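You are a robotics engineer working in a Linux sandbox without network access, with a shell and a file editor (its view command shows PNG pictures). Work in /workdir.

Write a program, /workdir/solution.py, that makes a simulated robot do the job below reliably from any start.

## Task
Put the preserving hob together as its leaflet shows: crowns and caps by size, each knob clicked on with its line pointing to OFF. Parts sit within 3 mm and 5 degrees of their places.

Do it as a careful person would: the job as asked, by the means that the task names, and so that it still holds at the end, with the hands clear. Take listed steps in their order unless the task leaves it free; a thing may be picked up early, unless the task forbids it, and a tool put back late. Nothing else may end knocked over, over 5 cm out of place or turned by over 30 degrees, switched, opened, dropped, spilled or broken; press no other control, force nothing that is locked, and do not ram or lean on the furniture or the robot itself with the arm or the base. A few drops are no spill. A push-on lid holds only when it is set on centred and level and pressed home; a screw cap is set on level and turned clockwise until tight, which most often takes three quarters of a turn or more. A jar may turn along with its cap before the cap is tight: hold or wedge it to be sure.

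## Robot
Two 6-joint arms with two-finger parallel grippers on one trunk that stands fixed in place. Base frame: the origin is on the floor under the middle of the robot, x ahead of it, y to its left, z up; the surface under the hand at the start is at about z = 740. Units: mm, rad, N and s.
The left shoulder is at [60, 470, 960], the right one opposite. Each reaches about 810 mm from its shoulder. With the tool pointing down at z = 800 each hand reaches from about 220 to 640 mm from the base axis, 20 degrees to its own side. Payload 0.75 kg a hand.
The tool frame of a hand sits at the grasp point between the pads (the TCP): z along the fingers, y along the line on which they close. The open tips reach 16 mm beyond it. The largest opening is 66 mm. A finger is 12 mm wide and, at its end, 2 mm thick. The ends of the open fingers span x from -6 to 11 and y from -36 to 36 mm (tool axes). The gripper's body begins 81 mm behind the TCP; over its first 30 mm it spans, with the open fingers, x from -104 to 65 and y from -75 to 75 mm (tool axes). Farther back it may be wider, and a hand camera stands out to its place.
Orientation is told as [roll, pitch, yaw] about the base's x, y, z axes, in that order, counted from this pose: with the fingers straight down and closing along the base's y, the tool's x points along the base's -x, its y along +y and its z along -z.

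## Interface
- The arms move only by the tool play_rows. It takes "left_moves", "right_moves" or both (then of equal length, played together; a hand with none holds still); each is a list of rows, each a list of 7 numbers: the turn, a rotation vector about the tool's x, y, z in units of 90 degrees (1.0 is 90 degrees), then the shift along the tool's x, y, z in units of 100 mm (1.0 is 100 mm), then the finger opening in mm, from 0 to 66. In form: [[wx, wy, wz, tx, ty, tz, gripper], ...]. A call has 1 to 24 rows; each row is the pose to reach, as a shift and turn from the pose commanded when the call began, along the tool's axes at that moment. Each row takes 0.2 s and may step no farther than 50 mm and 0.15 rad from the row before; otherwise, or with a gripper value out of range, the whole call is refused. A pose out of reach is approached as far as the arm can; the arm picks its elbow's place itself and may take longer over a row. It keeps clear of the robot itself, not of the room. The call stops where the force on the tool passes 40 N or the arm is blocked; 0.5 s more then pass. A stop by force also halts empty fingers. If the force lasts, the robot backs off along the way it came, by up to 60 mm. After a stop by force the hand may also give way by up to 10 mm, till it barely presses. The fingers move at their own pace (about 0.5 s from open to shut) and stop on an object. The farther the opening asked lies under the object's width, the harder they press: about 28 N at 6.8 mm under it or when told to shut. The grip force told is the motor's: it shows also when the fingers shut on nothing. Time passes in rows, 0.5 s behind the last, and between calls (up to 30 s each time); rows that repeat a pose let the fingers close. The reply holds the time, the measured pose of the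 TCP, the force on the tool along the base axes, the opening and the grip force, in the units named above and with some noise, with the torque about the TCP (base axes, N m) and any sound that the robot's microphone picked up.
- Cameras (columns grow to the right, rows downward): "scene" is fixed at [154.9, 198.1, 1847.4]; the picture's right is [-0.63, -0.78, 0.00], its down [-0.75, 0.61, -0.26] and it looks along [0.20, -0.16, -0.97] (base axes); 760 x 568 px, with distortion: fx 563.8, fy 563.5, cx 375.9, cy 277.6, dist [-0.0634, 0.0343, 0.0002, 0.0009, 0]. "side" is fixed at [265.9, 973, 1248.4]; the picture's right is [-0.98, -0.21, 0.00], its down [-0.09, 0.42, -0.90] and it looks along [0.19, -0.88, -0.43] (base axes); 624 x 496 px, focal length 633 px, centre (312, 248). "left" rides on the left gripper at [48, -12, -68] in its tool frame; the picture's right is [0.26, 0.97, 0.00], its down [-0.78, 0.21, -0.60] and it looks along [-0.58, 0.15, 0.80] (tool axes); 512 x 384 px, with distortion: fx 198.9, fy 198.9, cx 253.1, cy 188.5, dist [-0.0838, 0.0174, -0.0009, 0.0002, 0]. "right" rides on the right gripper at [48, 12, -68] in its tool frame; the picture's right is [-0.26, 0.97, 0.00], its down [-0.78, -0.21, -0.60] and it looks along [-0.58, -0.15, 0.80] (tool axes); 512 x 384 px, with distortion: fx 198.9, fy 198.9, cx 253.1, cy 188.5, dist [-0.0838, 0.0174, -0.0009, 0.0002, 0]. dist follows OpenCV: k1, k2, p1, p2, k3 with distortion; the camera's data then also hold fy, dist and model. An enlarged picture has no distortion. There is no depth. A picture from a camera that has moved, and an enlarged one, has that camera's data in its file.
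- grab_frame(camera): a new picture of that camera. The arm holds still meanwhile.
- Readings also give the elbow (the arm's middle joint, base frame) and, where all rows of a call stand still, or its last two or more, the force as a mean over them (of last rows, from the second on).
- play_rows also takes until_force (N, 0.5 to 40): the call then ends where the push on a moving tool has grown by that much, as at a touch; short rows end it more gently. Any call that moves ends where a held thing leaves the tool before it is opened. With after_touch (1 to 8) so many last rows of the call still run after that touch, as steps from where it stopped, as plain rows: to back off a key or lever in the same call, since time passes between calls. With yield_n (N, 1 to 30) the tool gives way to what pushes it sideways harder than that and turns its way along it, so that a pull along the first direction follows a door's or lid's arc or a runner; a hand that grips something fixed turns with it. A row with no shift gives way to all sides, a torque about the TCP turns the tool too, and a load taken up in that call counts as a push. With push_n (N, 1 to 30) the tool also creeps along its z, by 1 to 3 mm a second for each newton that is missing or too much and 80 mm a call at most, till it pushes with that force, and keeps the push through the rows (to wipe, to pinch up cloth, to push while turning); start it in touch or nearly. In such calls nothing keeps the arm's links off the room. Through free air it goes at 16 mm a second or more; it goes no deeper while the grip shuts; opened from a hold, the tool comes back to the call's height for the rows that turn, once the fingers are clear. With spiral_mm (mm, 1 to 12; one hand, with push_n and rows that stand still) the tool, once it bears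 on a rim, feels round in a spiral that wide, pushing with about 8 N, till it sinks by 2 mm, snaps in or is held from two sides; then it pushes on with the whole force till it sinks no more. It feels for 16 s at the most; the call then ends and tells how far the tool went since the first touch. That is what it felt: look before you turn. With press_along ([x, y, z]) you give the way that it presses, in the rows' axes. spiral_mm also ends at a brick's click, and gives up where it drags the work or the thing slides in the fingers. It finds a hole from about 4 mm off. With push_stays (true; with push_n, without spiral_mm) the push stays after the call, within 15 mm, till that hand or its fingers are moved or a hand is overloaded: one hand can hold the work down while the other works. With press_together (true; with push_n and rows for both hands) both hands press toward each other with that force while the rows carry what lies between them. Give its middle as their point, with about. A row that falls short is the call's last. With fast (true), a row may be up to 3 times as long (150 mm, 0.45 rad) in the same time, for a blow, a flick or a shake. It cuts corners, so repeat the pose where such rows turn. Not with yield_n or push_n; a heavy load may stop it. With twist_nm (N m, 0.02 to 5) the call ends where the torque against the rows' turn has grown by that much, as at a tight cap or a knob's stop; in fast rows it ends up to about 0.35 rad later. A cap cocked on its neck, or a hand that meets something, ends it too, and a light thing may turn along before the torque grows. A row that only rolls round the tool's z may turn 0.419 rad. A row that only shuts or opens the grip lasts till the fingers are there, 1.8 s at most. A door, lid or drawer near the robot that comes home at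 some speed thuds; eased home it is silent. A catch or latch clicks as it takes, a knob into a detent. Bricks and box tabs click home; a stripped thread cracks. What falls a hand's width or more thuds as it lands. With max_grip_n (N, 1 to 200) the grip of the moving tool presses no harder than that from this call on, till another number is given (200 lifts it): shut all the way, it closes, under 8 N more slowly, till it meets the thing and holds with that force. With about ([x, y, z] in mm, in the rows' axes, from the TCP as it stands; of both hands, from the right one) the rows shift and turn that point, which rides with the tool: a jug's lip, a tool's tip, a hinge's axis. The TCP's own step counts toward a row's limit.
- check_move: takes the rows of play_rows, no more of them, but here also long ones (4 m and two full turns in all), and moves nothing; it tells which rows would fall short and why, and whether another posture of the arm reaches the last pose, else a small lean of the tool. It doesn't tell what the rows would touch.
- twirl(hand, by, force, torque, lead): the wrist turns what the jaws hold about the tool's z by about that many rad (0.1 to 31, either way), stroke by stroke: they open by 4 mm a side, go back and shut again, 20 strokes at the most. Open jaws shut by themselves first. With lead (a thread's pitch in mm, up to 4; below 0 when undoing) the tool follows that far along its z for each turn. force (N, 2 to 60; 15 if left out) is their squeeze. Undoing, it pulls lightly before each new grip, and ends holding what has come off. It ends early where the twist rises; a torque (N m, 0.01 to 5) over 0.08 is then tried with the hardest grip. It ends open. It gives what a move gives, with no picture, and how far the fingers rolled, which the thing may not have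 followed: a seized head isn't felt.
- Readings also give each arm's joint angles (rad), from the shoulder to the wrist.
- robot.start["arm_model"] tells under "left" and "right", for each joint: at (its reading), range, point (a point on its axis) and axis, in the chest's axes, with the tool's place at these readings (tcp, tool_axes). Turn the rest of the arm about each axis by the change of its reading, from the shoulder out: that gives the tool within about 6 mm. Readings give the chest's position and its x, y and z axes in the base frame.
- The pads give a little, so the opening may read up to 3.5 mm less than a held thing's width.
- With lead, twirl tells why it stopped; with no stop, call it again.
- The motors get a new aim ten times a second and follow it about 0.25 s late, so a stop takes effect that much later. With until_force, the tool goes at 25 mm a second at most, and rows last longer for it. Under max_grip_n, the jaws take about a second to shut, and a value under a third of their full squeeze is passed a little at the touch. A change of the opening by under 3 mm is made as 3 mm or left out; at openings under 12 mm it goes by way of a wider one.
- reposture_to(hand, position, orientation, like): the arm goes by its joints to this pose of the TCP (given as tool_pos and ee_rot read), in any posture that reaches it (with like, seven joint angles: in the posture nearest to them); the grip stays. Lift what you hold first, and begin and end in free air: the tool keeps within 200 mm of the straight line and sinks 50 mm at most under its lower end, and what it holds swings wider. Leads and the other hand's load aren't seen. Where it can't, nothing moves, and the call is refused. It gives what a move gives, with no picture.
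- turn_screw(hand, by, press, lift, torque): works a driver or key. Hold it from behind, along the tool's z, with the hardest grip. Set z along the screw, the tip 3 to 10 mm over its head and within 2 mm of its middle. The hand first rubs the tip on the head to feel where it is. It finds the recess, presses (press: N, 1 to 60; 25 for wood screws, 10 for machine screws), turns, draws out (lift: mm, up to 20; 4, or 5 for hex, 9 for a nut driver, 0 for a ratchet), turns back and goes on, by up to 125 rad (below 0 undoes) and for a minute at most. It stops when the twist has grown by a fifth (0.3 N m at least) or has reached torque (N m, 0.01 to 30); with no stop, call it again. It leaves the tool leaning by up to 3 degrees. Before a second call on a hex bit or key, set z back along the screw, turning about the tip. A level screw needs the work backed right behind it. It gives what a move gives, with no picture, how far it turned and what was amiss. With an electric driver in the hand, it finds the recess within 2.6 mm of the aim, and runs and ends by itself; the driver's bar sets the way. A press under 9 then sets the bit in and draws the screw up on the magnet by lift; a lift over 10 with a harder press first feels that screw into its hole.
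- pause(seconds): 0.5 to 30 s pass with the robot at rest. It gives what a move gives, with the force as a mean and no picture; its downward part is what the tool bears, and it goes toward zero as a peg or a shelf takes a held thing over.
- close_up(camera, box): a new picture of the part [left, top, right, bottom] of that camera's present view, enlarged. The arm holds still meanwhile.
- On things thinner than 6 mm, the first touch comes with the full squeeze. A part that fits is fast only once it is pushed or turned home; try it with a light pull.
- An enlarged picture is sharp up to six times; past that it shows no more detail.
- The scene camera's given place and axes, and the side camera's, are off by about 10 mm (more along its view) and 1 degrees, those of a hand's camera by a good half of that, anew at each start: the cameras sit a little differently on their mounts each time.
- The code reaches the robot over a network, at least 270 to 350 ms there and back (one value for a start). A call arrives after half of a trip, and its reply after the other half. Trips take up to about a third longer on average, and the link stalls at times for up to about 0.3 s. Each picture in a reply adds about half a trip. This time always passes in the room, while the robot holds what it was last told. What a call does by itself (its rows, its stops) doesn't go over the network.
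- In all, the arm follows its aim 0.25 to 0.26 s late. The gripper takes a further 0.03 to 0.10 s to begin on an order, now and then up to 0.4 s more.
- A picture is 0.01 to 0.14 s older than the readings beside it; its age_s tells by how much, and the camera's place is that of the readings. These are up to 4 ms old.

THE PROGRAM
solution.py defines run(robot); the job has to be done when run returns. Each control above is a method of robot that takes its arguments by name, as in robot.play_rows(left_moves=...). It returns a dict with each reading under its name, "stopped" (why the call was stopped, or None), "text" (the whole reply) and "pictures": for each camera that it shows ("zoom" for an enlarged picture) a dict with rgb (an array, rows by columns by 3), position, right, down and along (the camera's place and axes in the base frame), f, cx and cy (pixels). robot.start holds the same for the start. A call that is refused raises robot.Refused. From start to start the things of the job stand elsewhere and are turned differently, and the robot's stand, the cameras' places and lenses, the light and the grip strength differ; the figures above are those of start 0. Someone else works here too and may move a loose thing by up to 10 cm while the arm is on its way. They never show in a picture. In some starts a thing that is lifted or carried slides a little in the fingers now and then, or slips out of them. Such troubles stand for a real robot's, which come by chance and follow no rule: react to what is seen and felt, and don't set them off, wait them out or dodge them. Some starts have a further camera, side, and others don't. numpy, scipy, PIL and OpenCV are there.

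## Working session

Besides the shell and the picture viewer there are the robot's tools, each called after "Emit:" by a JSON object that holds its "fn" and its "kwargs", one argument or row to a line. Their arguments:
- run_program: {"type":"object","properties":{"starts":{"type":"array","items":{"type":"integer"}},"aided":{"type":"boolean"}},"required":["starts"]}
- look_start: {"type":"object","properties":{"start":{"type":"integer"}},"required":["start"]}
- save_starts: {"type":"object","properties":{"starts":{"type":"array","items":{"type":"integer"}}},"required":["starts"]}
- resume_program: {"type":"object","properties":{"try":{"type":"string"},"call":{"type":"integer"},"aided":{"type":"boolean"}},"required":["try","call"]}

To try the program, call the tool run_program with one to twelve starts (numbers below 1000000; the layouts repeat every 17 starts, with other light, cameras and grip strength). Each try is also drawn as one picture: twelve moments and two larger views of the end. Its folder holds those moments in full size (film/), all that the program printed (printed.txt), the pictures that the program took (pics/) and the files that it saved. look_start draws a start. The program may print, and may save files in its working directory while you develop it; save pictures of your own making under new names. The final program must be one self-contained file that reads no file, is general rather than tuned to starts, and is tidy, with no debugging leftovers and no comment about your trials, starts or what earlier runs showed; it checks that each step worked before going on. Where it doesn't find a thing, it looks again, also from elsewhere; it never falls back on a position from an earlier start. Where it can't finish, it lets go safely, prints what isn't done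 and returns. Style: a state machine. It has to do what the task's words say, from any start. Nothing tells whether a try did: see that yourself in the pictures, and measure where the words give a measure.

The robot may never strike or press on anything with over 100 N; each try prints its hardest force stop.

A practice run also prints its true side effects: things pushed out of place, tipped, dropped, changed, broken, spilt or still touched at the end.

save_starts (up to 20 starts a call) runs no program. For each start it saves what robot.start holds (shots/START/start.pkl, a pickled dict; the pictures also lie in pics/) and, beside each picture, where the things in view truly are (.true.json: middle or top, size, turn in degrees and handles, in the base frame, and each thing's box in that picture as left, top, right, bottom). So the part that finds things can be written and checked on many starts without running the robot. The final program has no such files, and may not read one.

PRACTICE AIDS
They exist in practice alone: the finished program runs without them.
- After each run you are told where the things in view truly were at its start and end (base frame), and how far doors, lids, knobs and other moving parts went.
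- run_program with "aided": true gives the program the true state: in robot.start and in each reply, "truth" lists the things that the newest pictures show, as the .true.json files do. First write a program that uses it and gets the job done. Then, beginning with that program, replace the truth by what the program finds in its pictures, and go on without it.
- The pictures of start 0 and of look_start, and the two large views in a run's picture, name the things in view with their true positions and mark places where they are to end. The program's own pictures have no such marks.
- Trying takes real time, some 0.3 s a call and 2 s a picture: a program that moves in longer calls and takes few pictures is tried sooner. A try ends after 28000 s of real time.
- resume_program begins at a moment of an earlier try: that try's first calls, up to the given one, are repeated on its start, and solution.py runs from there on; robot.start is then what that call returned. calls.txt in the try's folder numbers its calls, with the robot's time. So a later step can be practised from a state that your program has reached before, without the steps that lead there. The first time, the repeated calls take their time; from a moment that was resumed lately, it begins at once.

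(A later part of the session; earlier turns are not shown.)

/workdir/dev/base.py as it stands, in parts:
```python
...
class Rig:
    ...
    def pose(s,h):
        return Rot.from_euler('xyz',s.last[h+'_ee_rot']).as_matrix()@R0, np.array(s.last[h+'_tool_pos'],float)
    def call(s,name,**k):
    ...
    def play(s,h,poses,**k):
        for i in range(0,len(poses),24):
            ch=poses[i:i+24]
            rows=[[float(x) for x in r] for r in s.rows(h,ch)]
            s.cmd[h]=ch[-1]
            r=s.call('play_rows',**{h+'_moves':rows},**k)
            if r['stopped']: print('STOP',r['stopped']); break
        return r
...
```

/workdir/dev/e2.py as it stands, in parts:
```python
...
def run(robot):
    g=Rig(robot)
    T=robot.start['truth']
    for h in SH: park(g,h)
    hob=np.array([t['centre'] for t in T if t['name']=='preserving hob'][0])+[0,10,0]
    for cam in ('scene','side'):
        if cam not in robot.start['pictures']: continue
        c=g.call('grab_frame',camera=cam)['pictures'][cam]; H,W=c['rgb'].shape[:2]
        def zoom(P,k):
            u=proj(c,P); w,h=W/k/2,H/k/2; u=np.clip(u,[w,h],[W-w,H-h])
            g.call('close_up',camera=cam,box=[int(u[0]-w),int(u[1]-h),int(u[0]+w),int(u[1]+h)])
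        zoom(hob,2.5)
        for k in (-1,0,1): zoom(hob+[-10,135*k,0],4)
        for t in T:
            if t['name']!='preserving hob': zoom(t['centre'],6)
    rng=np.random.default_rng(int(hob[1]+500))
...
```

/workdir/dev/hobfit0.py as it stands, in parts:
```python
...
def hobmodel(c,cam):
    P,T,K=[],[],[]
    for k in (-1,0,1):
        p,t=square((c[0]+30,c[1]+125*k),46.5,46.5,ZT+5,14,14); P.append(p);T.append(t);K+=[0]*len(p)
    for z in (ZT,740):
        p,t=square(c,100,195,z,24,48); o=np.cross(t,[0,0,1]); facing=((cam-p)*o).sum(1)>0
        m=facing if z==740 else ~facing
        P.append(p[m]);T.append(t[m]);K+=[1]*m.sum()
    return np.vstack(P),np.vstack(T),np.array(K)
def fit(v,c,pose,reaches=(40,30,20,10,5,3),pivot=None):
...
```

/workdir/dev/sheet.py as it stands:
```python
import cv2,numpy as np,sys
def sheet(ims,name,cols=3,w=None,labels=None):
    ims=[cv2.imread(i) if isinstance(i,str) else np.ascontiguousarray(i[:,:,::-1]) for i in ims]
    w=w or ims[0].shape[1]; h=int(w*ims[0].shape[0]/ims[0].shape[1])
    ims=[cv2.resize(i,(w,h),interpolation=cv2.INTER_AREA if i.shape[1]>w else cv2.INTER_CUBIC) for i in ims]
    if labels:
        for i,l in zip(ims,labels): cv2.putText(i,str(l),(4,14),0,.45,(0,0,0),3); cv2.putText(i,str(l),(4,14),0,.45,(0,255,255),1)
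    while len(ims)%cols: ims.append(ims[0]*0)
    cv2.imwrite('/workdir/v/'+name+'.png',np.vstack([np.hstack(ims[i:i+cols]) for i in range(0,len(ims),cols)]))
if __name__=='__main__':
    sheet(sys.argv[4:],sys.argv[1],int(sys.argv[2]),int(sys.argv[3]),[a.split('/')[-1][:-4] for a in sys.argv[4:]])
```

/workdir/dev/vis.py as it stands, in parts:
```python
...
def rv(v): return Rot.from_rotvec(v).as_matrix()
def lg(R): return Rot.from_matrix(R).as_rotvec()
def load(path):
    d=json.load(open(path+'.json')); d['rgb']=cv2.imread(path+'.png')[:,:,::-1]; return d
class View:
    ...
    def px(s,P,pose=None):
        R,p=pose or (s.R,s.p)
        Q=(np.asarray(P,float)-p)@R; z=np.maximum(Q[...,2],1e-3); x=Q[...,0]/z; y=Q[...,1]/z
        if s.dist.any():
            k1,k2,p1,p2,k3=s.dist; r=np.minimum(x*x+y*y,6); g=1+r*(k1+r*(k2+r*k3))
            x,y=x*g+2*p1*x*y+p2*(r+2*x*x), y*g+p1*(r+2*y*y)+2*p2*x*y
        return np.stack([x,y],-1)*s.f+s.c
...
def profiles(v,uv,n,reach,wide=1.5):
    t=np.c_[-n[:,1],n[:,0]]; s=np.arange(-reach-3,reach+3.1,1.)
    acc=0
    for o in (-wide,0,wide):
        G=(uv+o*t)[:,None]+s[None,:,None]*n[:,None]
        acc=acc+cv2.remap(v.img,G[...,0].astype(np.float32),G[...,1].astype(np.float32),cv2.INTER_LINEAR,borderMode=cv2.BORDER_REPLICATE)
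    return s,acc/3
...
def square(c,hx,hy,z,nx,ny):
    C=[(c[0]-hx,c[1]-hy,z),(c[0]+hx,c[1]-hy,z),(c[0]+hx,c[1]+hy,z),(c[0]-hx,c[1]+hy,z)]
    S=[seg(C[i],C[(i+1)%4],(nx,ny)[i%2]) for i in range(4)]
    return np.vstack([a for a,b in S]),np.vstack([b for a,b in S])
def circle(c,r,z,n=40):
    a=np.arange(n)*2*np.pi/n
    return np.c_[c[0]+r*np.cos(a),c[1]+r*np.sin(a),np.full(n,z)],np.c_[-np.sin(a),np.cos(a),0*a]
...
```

```bash
cd /workdir/dev; cat > geo1.py <<'EOF'
from vis import *
import pickle, hobfit0
from sheet import sheet
np.set_printoptions(suppress=True,linewidth=200,precision=2)
def getviews(run):
    st,log=pickle.load(open(f'../runs/{run}/log.pkl','rb'))
    out={'scene':[],'side':[],'left':[],'right':[]}
    for n,k,r,c in log:
        if n=='play_rows': last=r
        if n in('grab_frame','close_up'): out[k['camera']].append((View(list(r['pictures'].values())[0]),last,n))
    return st,out
G=dict(zt=778,ph=46.5,pt=5,px=30,pi=125,hl=195,zb=740,dc=0,dcz=0)
names=list(G)
def model(g,c,cam):
    P,T,K=[],[],[]
    for k in (-1,0,1):
        p,t=square((c[0]+g['px'],c[1]+g['pi']*k),g['ph'],g['ph'],g['zt']+g['pt'],14,14); P.append(p);T.append(t);K+=[0]*len(p)
    for z in (g['zt'],g['zb']):
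        p,t=square(c,100,g['hl'],z,24,48); P.append(p);T.append(t);K+=[1 if z>760 else 2]*len(p)
    return np.vstack(P),np.vstack(T),np.array(K)
def measure(v,c,pose,g,reach):
    P,T,K=model(g,c,pose[1]); facing=((pose[1]-P)*np.cross(T,[0,0,1])).sum(1)>0
    uv=v.px(P,pose); d=v.px(P+T*.5,pose)-uv; d/=np.linalg.norm(d,axis=1)[:,None]+1e-9; n=np.c_[-d[:,1],d[:,0]]
    ok=(uv[:,0]>5)&(uv[:,0]<v.w-5)&(uv[:,1]>5)&(uv[:,1]<v.h-5)&((P-pose[1])@pose[0][:,2]>20)&((K==0)|((K==2)==facing))
    idx=np.where(ok)[0];K,uv,n=K[ok],uv[ok],n[ok]
    s,pr=profiles(v,uv,n,reach)
    red=(pr[...,0]-pr[...,1])/(pr[...,0]+pr[...,1]+20); lum=pr.max(-1); sg=np.where(K==0,1,-1)[:,None]
    stepv=(red[:,6:]-red[:,:-6])*sg*(np.minimum(lum[:,6:],lum[:,:-6])>35)
    lin=np.where((K==0)[:,None],-pr[...,1]+.2*pr[...,0],pr[...,1]-pr[...,0]); gr=(lin[:,4:-2]-lin[:,2:-4])
    sc=gr*(stepv>.08)*np.exp(-.5*(s[3:-3]/(reach+1))**2); j=sc.argmax(1); i=np.arange(len(j)); good=(sc[i,j]>10)&(j>0)&(j<sc.shape[1]-1)
    j=np.clip(j,1,sc.shape[1]-2); a,b,cc=gr[i,j-1],gr[i,j],gr[i,j+1]; off=s[3:-3][j]+np.clip(.5*(a-cc)/(a-2*b+cc-1e-6),-1,1)
    return idx[good],n[good],(uv+n*off[:,None])[good],facing[idx[good]]
if __name__=='__main__':
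    groups=[]
    for run in ['005_start4','005_start12','005_start6','005_start9']:
        st,V=getviews(run); c=np.array([t['centre'] for t in st['truth'] if t['name']=='preserving hob'][0])[:2]+[0,10]
        for cam in ('scene','side'):
            if not V[cam]: continue
            v=V[cam][0][0]; pose=hobfit0.fit(v,c,(v.R,v.p),(20,12,8,4,3))[0]
            v=V[cam][1][0]; pose=hobfit0.fit(v,c,pose,(8,4,3))[0]
            groups.append([cam,run,c,[x[0] for x in V[cam][1:5]],pose])
        for h in ('left','right'):
            for i,(v,last,n) in enumerate(V[h]):
                if n=='close_up': continue
                pose,a,*_=hobfit0.fit(v,c,(v.R,v.p),pivot=np.array(last[h+'_tool_pos']))
                vs=[v]+([V[h][i+1][0]] if i+1<len(V[h]) and V[h][i+1][2]=='close_up' else [])
                if a>150: groups.append([h,run,c,vs,pose])
    print(len(groups))
    g=dict(G)
    for it in range(5):
        A=np.zeros((len(names),)*2); b=np.zeros(len(names)); stats={}
        for gr in groups:
            cam,run,c,vs,pose=gr
            M=[measure(v,c,pose,g,4 if it<2 else 3) for v in vs]
            def f(x,y):
                gg={k:g[k]+y[i] for i,k in enumerate(names)}; P=model(gg,c,None)[0]; ps=(rv(x[:3])@pose[0],pose[1]+x[3:])
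                return np.concatenate([((v.px(P[i],ps)+(gg['dc'] if v.dist.any() else gg['dcz'])-q)*n).sum(1) for v,(i,n,q,_) in zip(vs,M)])
            x=np.zeros(6); y=np.zeros(len(names))
            for k in range(3):
                e=f(x,y); J=np.stack([(f(x+np.eye(6)[k]*1e-5,y)-e)/1e-5 for k in range(6)],1); w=1/(1+(e/.7)**2)
                x=x-np.linalg.solve(J.T@(J*w[:,None]),J.T@(w*e))
            e=f(x,y); Jy=np.stack([(f(x,np.eye(len(names))[k]*1e-3)-e)/1e-3 for k in range(len(names))],1)
            Jy=Jy-J@np.linalg.solve(J.T@(J*w[:,None]),J.T@(Jy*w[:,None]))
            A+=Jy.T@(Jy*w[:,None]); b+=Jy.T@(w*e); gr[4]=(rv(x[:3])@pose[0],pose[1]+x[3:])
            K=model(g,c,None)[2]; kk=np.concatenate([K[m[0]]*2+m[3] for m in M])
            for k in set(kk): stats.setdefault((cam,k),[]).extend(e[kk==k])
        A[names.index('zb'),names.index('zb')]+=1e7; A[-1,-1]+=1e7
        y=-np.linalg.solve(A,b); g={k:g[k]+y[i] for i,k in enumerate(names)}
        print({k:round(float(x),2) for k,x in g.items()})
    for k in sorted(stats): print(k,len(stats[k]),np.percentile(stats[k],[16,50,84]))
    pickle.dump([(a,b,c,e) for a,b,c,d,e in groups if a in('scene','side')],open('fixedcams.pkl','wb'))
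    for a,b,c,d,e in groups:
        if a in('scene','side'): print(a,b,np.degrees(lg(e[0]@d[0].R.T)),e[1]-d[0].p)
EOF
python3 geo1.py
```

```text
179
{'zt': 774.98, 'ph': 47.09, 'pt': 4.93, 'px': 30.05, 'pi': 125.31, 'hl': 195.49, 'zb': 740.0, 'dc': 0.01, 'dcz': -0.0}
{'zt': 773.74, 'ph': 47.14, 'pt': 5.0, 'px': 30.02, 'pi': 125.31, 'hl': 195.52, 'zb': 740.0, 'dc': 0.01, 'dcz': -0.0}
{'zt': 773.64, 'ph': 47.16, 'pt': 4.99, 'px': 29.99, 'pi': 125.31, 'hl': 195.5, 'zb': 740.0, 'dc': -0.0, 'dcz': -0.0}
{'zt': 773.73, 'ph': 47.17, 'pt': 4.97, 'px': 29.99, 'pi': 125.31, 'hl': 195.49, 'zb': 740.0, 'dc': -0.0, 'dcz': 0.0}
{'zt': 773.75, 'ph': 47.17, 'pt': 4.96, 'px': 30.0, 'pi': 125.3, 'hl': 195.49, 'zb': 740.0, 'dc': -0.0, 'dcz': 0.0}
('left', np.int64(0)) 6934 [-0.24 -0.09  0.06]
('left', np.int64(1)) 6267 [-0.26 -0.09  0.03]
('left', np.int64(2)) 6440 [-0.12  0.02  0.16]
('left', np.int64(5)) 3035 [-0.11  0.06  0.27]
('right', np.int64(0)) 7398 [-0.22 -0.07  0.08]
('right', np.int64(1)) 6327 [-0.29 -0.07  0.06]
('right', np.int64(2)) 7034 [-0.15  0.01  0.15]
('right', np.int64(5)) 3121 [-0.12  0.03  0.18]
('scene', np.int64(0)) 1145 [-0.02  0.29  1.06]
('scene', np.int64(1)) 948 [-0.05  0.19  0.46]
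('scene', np.int64(2)) 929 [-0.27 -0.11  0.09]
('scene', np.int64(5)) 600 [-0.19 -0.04  0.28]
('side', np.int64(0)) 941 [-0.37  0.01  0.22]
('side', np.int64(1)) 1097 [-0.35  0.01  0.26]
('side', np.int64(2)) 730 [-0.17 -0.03  0.11]
('side', np.int64(5)) 667 [-0.19 -0.07  0.09]
scene 005_start4 [-0.49 -0.26  1.13] [-0.1   4.2  -9.77]
side 005_start4 [-0.43  0.13 -0.12] [-3.57  7.36 -3.36]
scene 005_start12 [-0.22 -1.07 -0.36] [-16.29  -6.19 -21.94]
side 005_start12 [-0.09 -0.15 -0.55] [-5.59 -1.66 -3.57]
scene 005_start6 [0.23 0.2  0.92] [ -0.49   2.5  -15.97]
side 005_start6 [-0.   -0.27 -0.31] [  2.1  -21.46  -9.33]
scene 005_start9 [0.01 0.18 0.11] [  9.77  -7.41 -33.72]
side 005_start9 [ 0.29 -0.59  0.16] [ 1.96  6.18 -5.1 ]
```

```bash
cd /workdir/dev; sed -i 's/^ZT=778/ZT=774/; s/46.5,46.5/47,47/' hobfit0.py; cat > geo2.py <<'EOF'
from geo1 import *
FC={(a,b):(c,e) for a,b,c,e in pickle.load(open('fixedcams.pkl','rb'))}
def rect(v,pose,c,z0,z1,R,k=8):
    d=np.r_[c[:2]-pose[1][:2],0]; d/=np.linalg.norm(d); u=np.cross(d,[0,0,1])
    xs=np.arange(-R,R,1/k); zs=np.arange(z1,z0,-1/k)
    P=np.r_[c[:2],0]+xs[None,:,None]*u+zs[:,None,None]*np.array([0,0,1])
    m=v.px(P,pose).astype(np.float32); im=cv2.remap(v.rgb,m[...,0],m[...,1],cv2.INTER_CUBIC)
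    im=(255*(im/255.)**.6).astype(np.uint8)
    for x in range(-R+R%5,R,5): cv2.line(im,(int((x+R)*k),0),(int((x+R)*k),10 if x%10 else 20),(0,255,255),1)
    for z in range(z0,z1,5):
        y=int((z1-z)*k); cv2.line(im,(0,y),(14,y),(0,255,255),1); cv2.putText(im,str(z),(16,y+4),0,.35,(0,255,255),1)
        for x in range(-R+R%5,R,5): cv2.circle(im,(int((x+R)*k),y),1,(0,255,255) if x else (255,0,255),-1)
    return im
if __name__=='__main__':
    run='005_start12'
    st,V=getviews(run); c,pose=FC['side',run]
    T=[t for t in st['truth'] if t['name']!='preserving hob']
    ims=[];lab=[]
    for t,(v,_,_) in zip(T,V['side'][5:]):
        if t['name']=='pan support': continue
        ims.append(rect(v,pose,np.array(t['centre']),725,790,35,7)); lab.append(t['name'])
    sheet(ims,'a',4,None,lab)
EOF
python3 geo2.py
```

```text
(no output)
```

View /workdir/v/a.png

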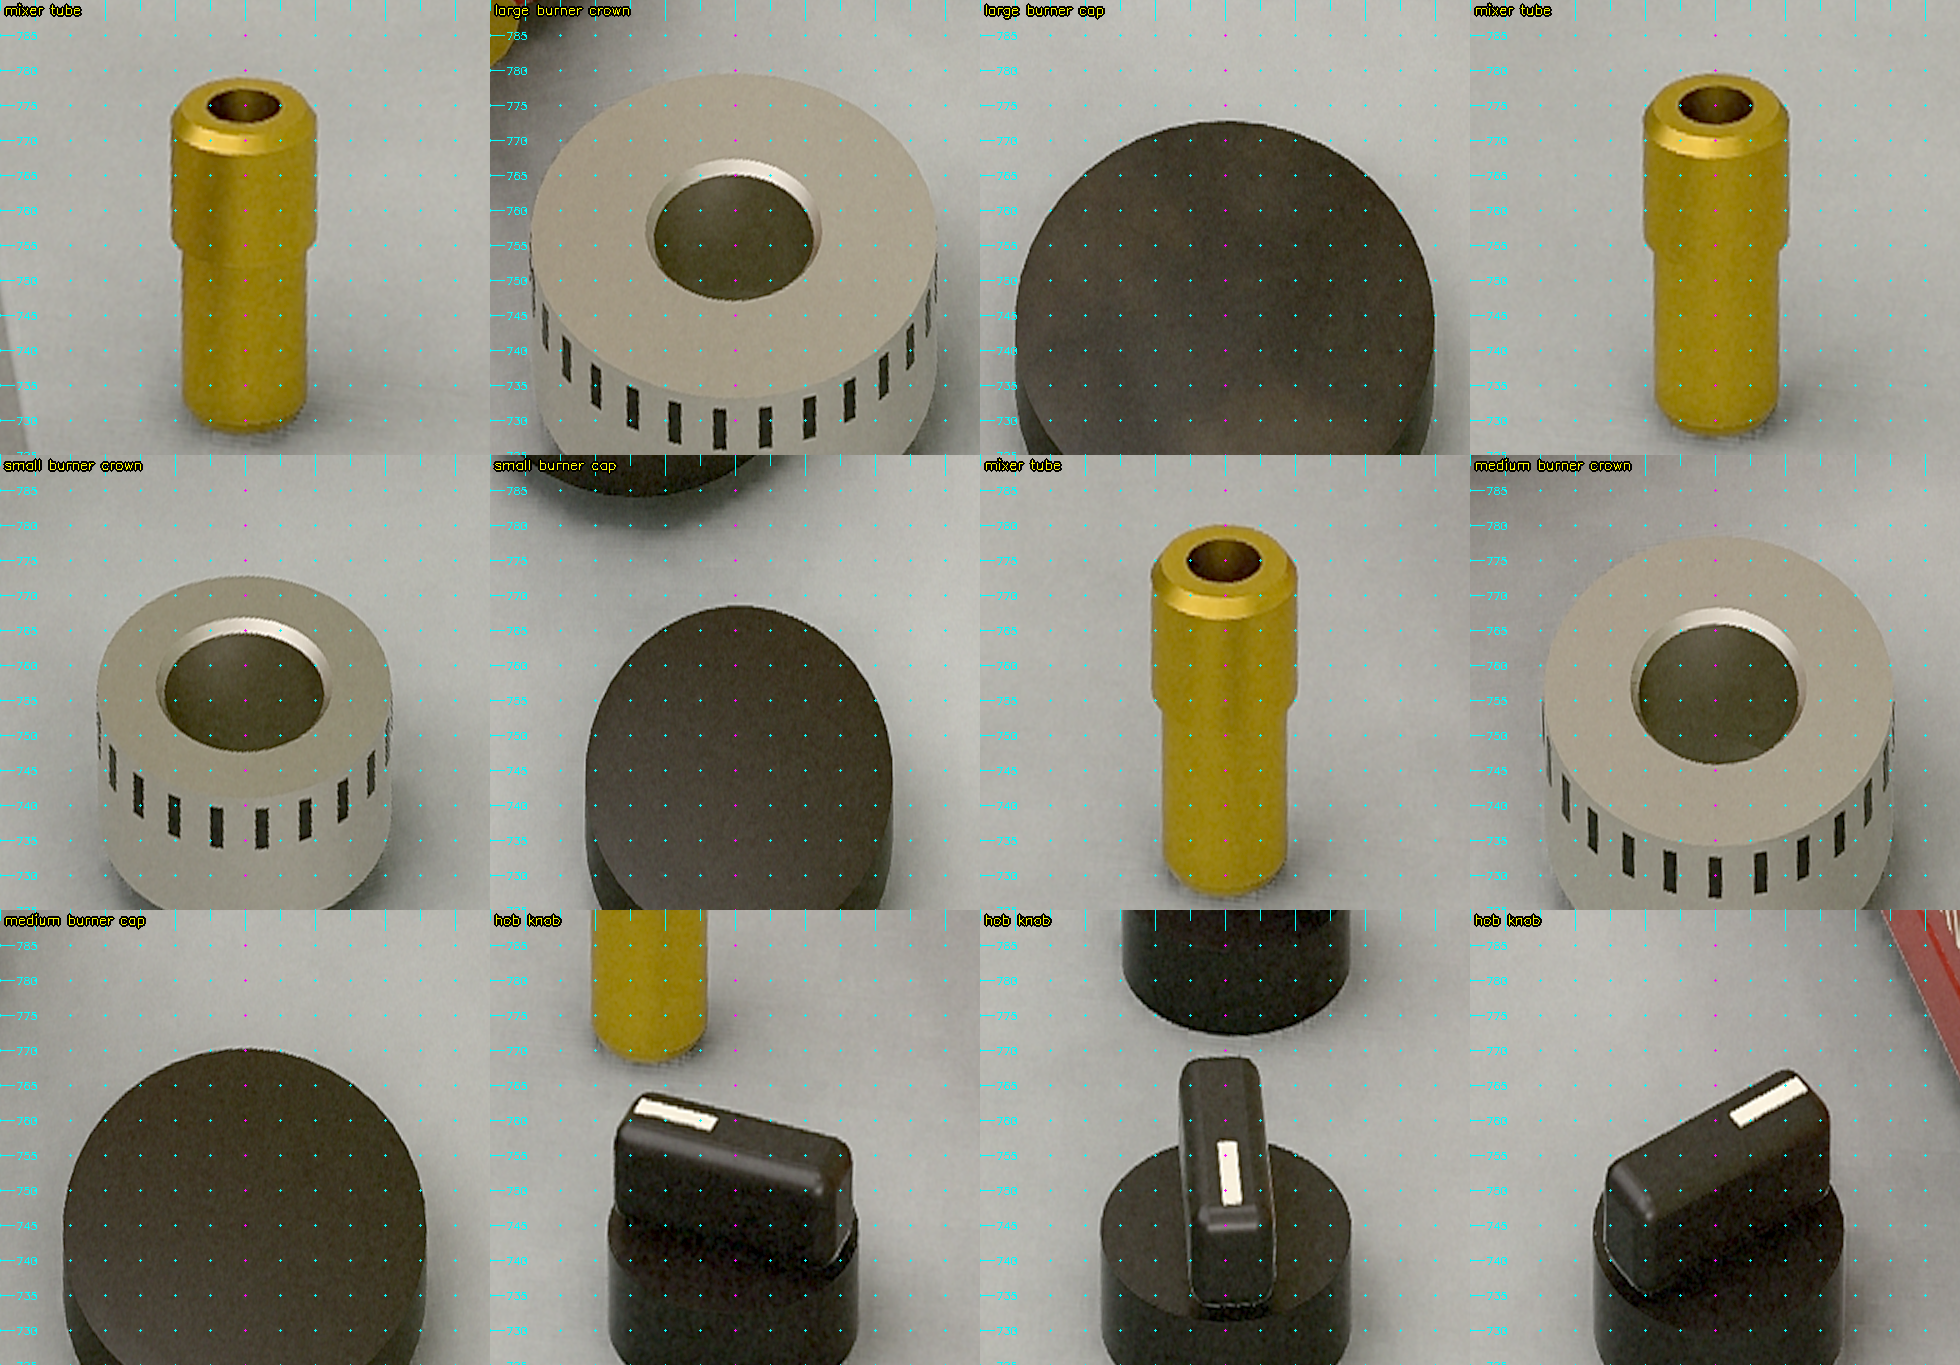

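```bash
cd /workdir/dev; sed -i 's/^ZT=774/ZT=782/; s/(ZT,740)/(ZT,748)/; s/z==740/z==748/' hobfit0.py; sed -i 's/zt=778,ph=46.5/zt=782,ph=47/; s/zb=740/zb=748/' geo1.py; python3 - <<'EOF'
from geo2 import *
import hobfit0
for run in ['005_start4','005_start12','005_start6','005_start9']:
    c,pose=FC['side',run]; print(run,pose[1])
def campose(V,cam,c):
    v=V[cam][0][0]; pose=hobfit0.fit(v,c,(v.R,v.p),(20,12,8,4,3))[0]
    return hobfit0.fit(V[cam][1][0],c,pose,(8,4,3))[0]
out=[]
for run in ['005_start4','005_start12','005_start6','005_start9']:
    st,V=getviews(run); c=FC['side',run][0]
    for cam in ('scene','side'):
        out.append((cam,run,c,campose(V,cam,c)))
        pose=out[-1][3]
        T=[t for t in st['truth'] if t['name']!='preserving hob']
        print(run,cam,pose[1])
pickle.dump(out,open('fixedcams.pkl','wb'))
FC={(a,b):(c,e) for a,b,c,e in out}
run='005_start6'
st,V=getviews(run); c,pose=FC['side',run]
T=[t for t in st['truth'] if t['name']!='preserving hob']
ims=[];lab=[]
for t,(v,_,_) in zip(T,V['side'][5:]):
    if t['name']=='pan support' or t['name'] in lab: continue
    ims.append(rect(v,pose,np.array(t['centre']),725,790,35,7)); lab.append(t['name'])
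for k in (-1,0,1):
    ims.append(rect(V['side'][3+k][0],pose,c+[30,125*k],755,820,35,7)); lab.append('ring')
ims.append(rect(V['side'][3+1][0],pose,c+[-65,125],755,820,35,7)); lab.append('stem')
sheet(ims,'a',4,None,lab)
EOF
```

```text
005_start4 [ 281.63  944.96 1245.94]
005_start12 [ 194.21 -820.96 1320.13]
005_start6 [ 241.5   943.54 1102.17]
005_start9 [ 337.86 -978.32 1070.9 ]
005_start4 scene [ 617.63  107.24 1840.19]
005_start4 side [ 282.6   944.55 1257.4 ]
005_start12 scene [ 690.03  105.38 1873.63]
005_start12 side [ 194.44 -820.36 1331.79]
005_start6 scene [ 389.63   94.81 1903.7 ]
005_start6 side [ 239.44  953.87 1116.35]
005_start9 scene [ 150.82 -386.21 2188.33]
005_start9 side [ 338.09 -978.55 1081.25]
```

View /workdir/v/a.png

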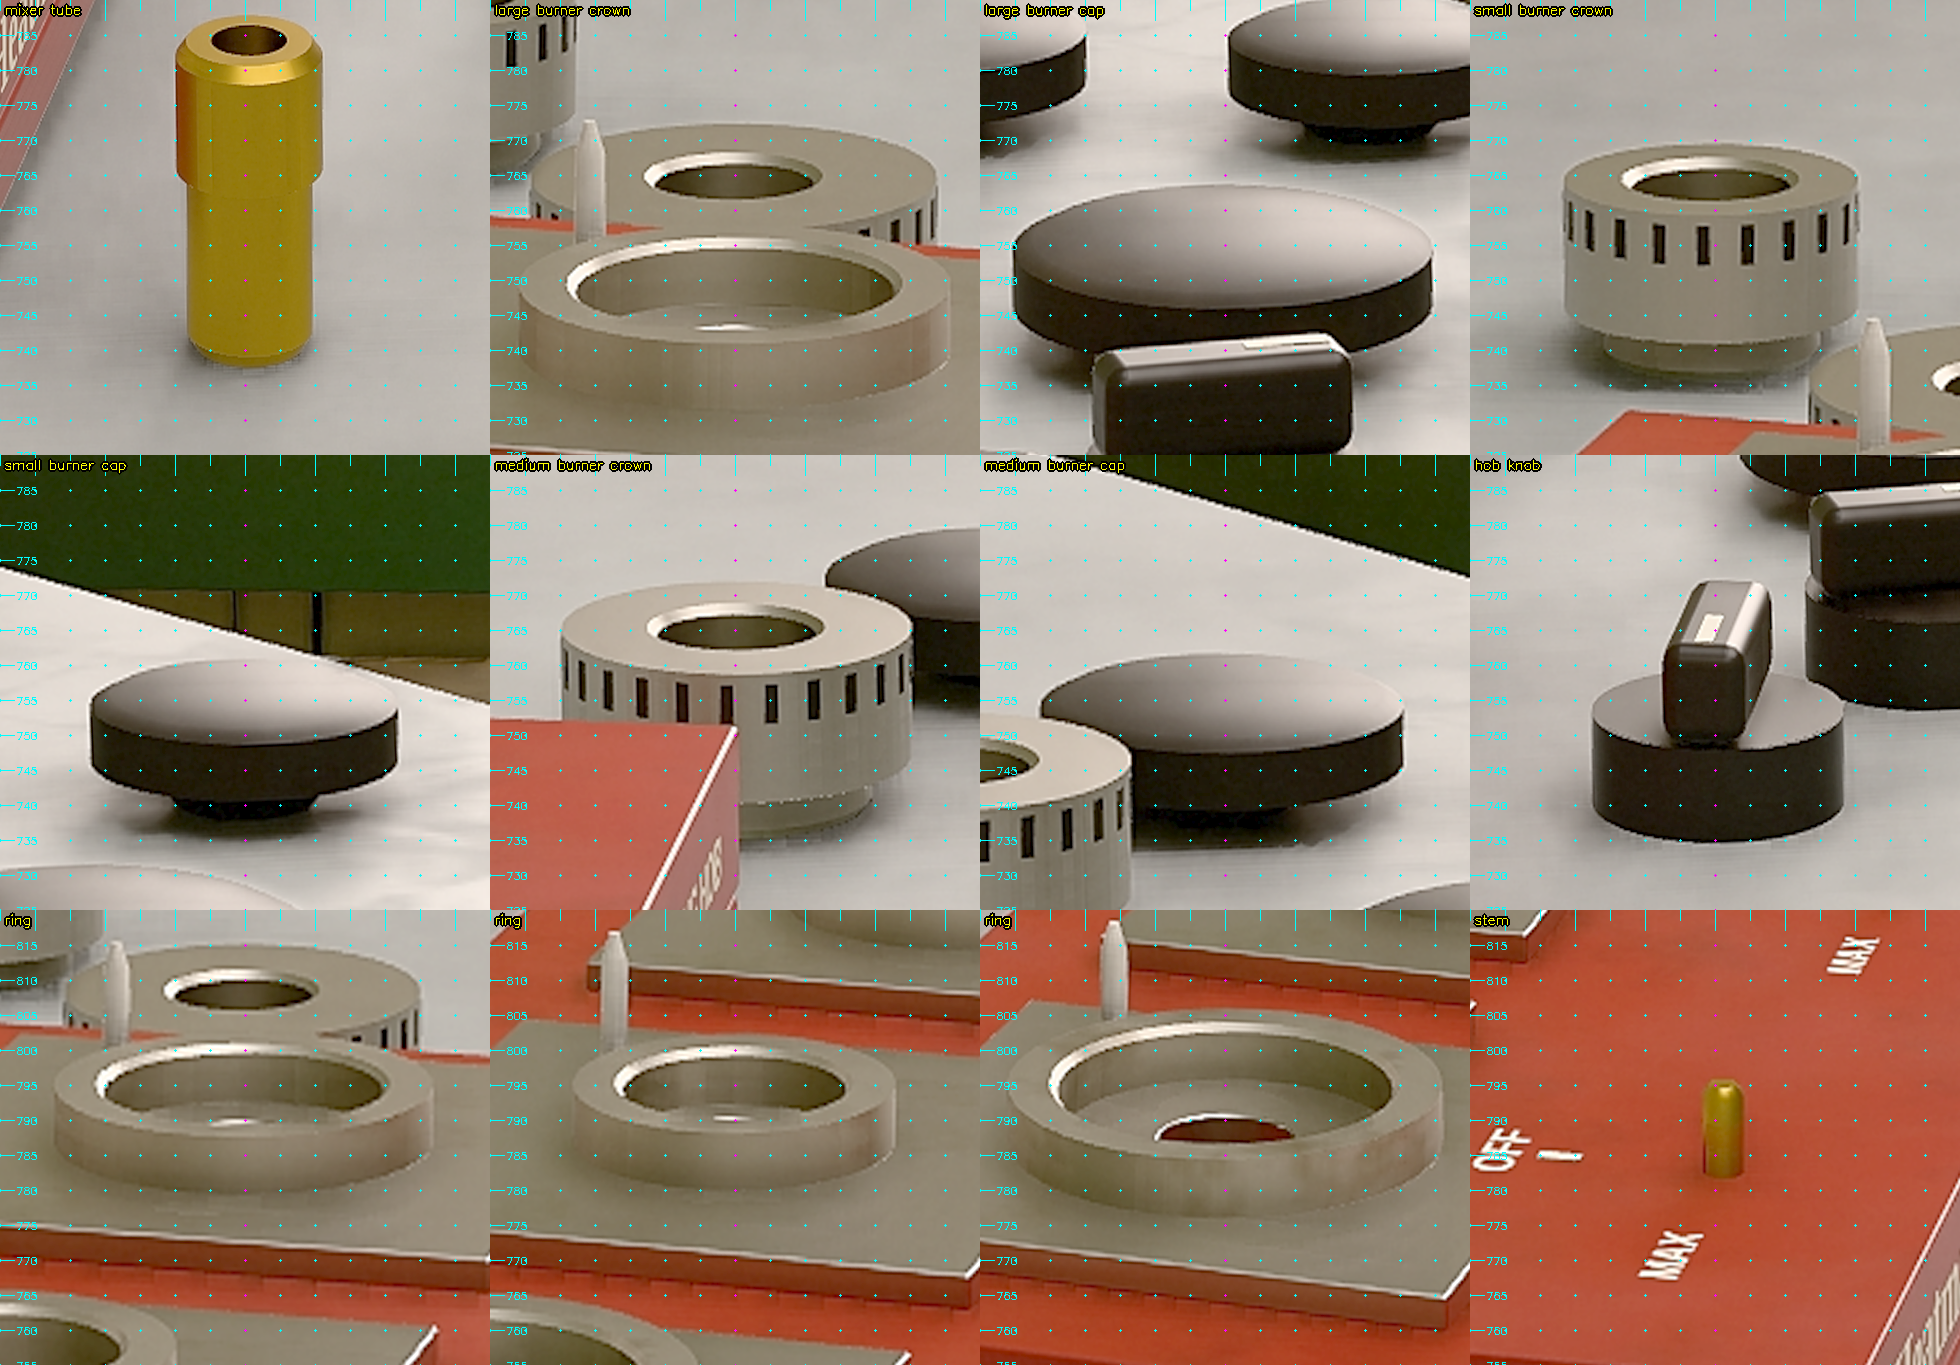

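```bash
cd /workdir/dev; python3 - <<'EOF'
from geo2 import *
def plane(v,pose,o,u,w,R1,R2,k=6):
    xs=np.arange(-R1,R1,1/k); ys=np.arange(R2,-R2,-1/k)
    P=np.array(o)+xs[None,:,None]*np.array(u)+ys[:,None,None]*np.array(w)
    m=v.px(P,pose).astype(np.float32); im=cv2.remap(v.rgb,m[...,0],m[...,1],cv2.INTER_CUBIC)
    im=(255*(im/255.)**.5).astype(np.uint8)
    for x in range(-R1+R1%5,R1,5):
        for y in range(-R2+R2%5,R2,5): cv2.circle(im,(int((x+R1)*k),int((R2-y)*k)),1,(0,255,255) if x%25 or y%25 else (255,0,0),-1)
    return im
run='005_start6'
st,V=getviews(run); T=[t for t in st['truth'] if t['name']!='preserving hob']
ims=[]
for i,t in enumerate(T):
    if t['name']!='pan support' or t['centre'][0]!=328: continue
    a=np.radians(t['yaw']); u=np.array([np.cos(a),np.sin(a),0]); w=np.array([-np.sin(a),np.cos(a),0]); o=np.array(t['centre'])*[1,1,0]
    c,pose=FC['scene',run]; v=V['scene'][5+i][0]
    ims.append(plane(v,pose,o+[0,0,748],u,w,65,65,5)); ims.append(plane(v,pose,o+[0,0,792],u,w,65,65,5))
    c,pose=FC['side',run]; v=V['side'][5+i][0]
    ims.append(plane(v,pose,o+[0,0,765]+3*w,u,[0,0,1],65,65,5));ims.append(plane(v,pose,o+[0,0,765]+55*w,u,[0,0,1],65,65,5))
c,pose=FC['scene',run]
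ims.append(plane(V['scene'][4][0],pose,[c[0]+30,c[1]+125,787],[0,-1,0],[1,0,0],65,65,5))
ims.append(plane(V['scene'][4][0],pose,[c[0]-65,c[1]+125,782],[0,-1,0],[1,0,0],65,65,5))
sheet(ims,'a',3)
EOF
cat > kin.py <<'EOF'
import numpy as np
from scipy.spatial.transform import Rotation as Rot
def rx(a): c,s=np.cos(a),np.sin(a); return np.array([[1,0,0],[0,c,-s],[0,s,c]])
def ry(a): c,s=np.cos(a),np.sin(a); return np.array([[c,0,s],[0,1,0],[-s,0,c]])
def rz(a): c,s=np.cos(a),np.sin(a); return np.array([[c,-s,0],[s,c,0],[0,0,1]])
SH={'left':np.array([60.,470.,960.]),'right':np.array([60.,-470.,960.])}
L1,L2,L3=305.9,299.5,199.7
R0=np.diag([-1.,1.,-1.])
TOOL=ry(np.pi/2)
def chain(h,q):
    A=rz(q[0]); B=A@ry(q[1]); C=B@ry(q[2]); D=C@rx(q[3]); E=D@ry(q[4]); F=E@rx(q[5])
    e=SH[h]+B[:,0]*L1; w=e+C[:,0]*L2; t=w+F[:,0]*L3
    return F@TOOL,t,np.array([A[:,2],A[:,1],A[:,1],C[:,0],D[:,1],E[:,0]]),np.array([SH[h],SH[h],e,w,w,w])
def fk(h,q): return chain(h,q)[:2]
def ik(h,R,p):
    d=p-L3*R[:,2]-SH[h]; r=np.hypot(d[0],d[1]); n=np.hypot(r,d[2])
    q2=np.arccos(np.clip((n*n-L1*L1-L2*L2)/(2*L1*L2),-1,1)); q0=np.arctan2(d[1],d[0])
    q1=-np.arctan2(d[2],r)-np.arctan2(L2*np.sin(q2),L1+L2*np.cos(q2))
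    M=(rz(q0)@ry(q1+q2)).T@R@TOOL.T
    return np.array([q0,q1,q2,np.arctan2(M[1,0],-M[2,0]),np.arccos(np.clip(M[0,0],-1,1)),np.arctan2(M[0,1],M[0,2])])
def pose(r,h): return Rot.from_euler('xyz',r[h+'_ee_rot']).as_matrix()@R0, np.array(r[h+'_tool_pos'],float)
EOF
cat > cal1.py <<'EOF'
from geo1 import *
from kin import *
out={}
for run in ['005_start4','005_start12','005_start6','005_start9']:
    st,V=getviews(run); c=np.array([t['centre'] for t in st['truth'] if t['name']=='preserving hob'][0])[:2]+[0,10]
    for h in ('left','right'):
        D=[]
        for v,last,n in V[h]:
            if n=='close_up': continue
            ps,a,b,rms,P,sd=hobfit0.fit(v,c,(v.R,v.p),(40,30,20,10,5,3,3),pivot=np.array(last[h+'_tool_pos']))
            q=ik(h,*pose(last,h))
            D.append(dict(q=q,j=np.array(last[h+'_joint angles'])[[0,1,3,4,5,6]],tool=pose(last,h),cam=(v.R,v.p),true=ps,n=a,sd=sd,rms=rms,f=last[h+'_wrist_force']))
        out[run,h]=D
        print(run,h,np.round(D[0]['q'],3),D[0]['j'],np.round(np.std([abs(d['q'][0])-abs(d['j'][0]) for d in D]),4),np.std([d['q'][1:3]-d['j'][1:3] for d in D],0)*1000,np.mean([d['q'][1:3]-d['j'][1:3] for d in D],0)*1000)
        M=np.array([np.r_[d['tool'][0].T@(d['cam'][1]-d['tool'][1]),np.degrees(lg(d['tool'][0].T@d['cam'][0]))] for d in D]); print('   mount',M.mean(0),M.std(0))
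pickle.dump(out,open('cal.pkl','wb'))
EOF
python3 cal1.py
```

```text
005_start4 left [-0.68 -0.76  1.01 -0.    1.31  0.3 ] [ 0.68  0.61  1.21  0.    1.31 -0.3 ] 0.0006 [0.85 2.06] [-1372.82  -198.02]
   mount [ 47.86 -12.79 -67.76 -31.14 -23.95  72.43] [0.17 0.26 0.21 0.06 0.06 0.05]
005_start4 right [ 0.17 -0.86  1.11  0.39  1.29 -1.54] [ 0.17  0.51  1.3   0.39  1.29 -1.54] 0.0009 [0.72 1.35] [-1373.21  -197.33]
   mount [ 48.54  12.21 -68.01 -25.73 -33.32 100.81] [0.39 0.49 0.22 0.06 0.09 0.07]
005_start12 left [-0.63 -0.59  0.71 -0.01  1.45  0.35] [ 0.63  0.78  0.91  0.01  1.44 -0.35] 0.0007 [0.73 1.73] [-1372.87  -198.24]
   mount [ 47.58 -12.99 -67.72 -31.16 -23.95  72.39] [0.28 0.19 0.16 0.08 0.06 0.03]
005_start12 right [ 0.75 -0.71  0.98 -0.07  0.89  0.18] [ 0.75  0.66  1.18 -0.07  0.89  0.18] 0.0008 [0.94 1.7 ] [-1372.93  -198.13]
   mount [ 47.82  11.44 -67.8  -25.69 -33.33 100.76] [0.54 0.31 0.26 0.05 0.05 0.04]
005_start6 left [-0.51 -1.48  2.   -0.22  0.75  0.59] [ 0.51 -0.1   2.2   0.22  0.75 -0.59] 0.0005 [0.77 1.31] [-1373.18  -197.4 ]
   mount [ 47.58 -12.93 -67.75 -31.09 -24.06  72.38] [0.19 0.2  0.17 0.07 0.09 0.05]
005_start6 right [ 0.98 -0.51  0.53 -0.18  1.56  1.62] [ 0.98  0.87  0.73 -0.18  1.56  1.62] 0.0006 [0.78 1.19] [-1373.22  -197.45]
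   mount [ 47.69  11.77 -67.73 -25.59 -33.3  100.84] [0.57 0.27 0.34 0.12 0.09 0.08]
005_start9 left [-0.68 -0.77  1.02  0.    1.31  0.29] [ 0.68  0.6   1.22 -0.    1.31 -0.29] 0.0006 [0.87 1.7 ] [-1373.04  -197.41]
   mount [ 47.77 -12.83 -67.77 -31.22 -23.97  72.46] [0.26 0.27 0.17 0.06 0.06 0.05]
005_start9 right [ 0.17 -0.86  1.1   0.4   1.29 -1.54] [ 0.17  0.52  1.3   0.4   1.29 -1.54] 0.0008 [0.78 1.13] [-1373.4   -197.33]
   mount [ 48.42  12.1  -68.07 -25.69 -33.45 100.79] [0.4  0.46 0.27 0.05 0.06 0.05]
```

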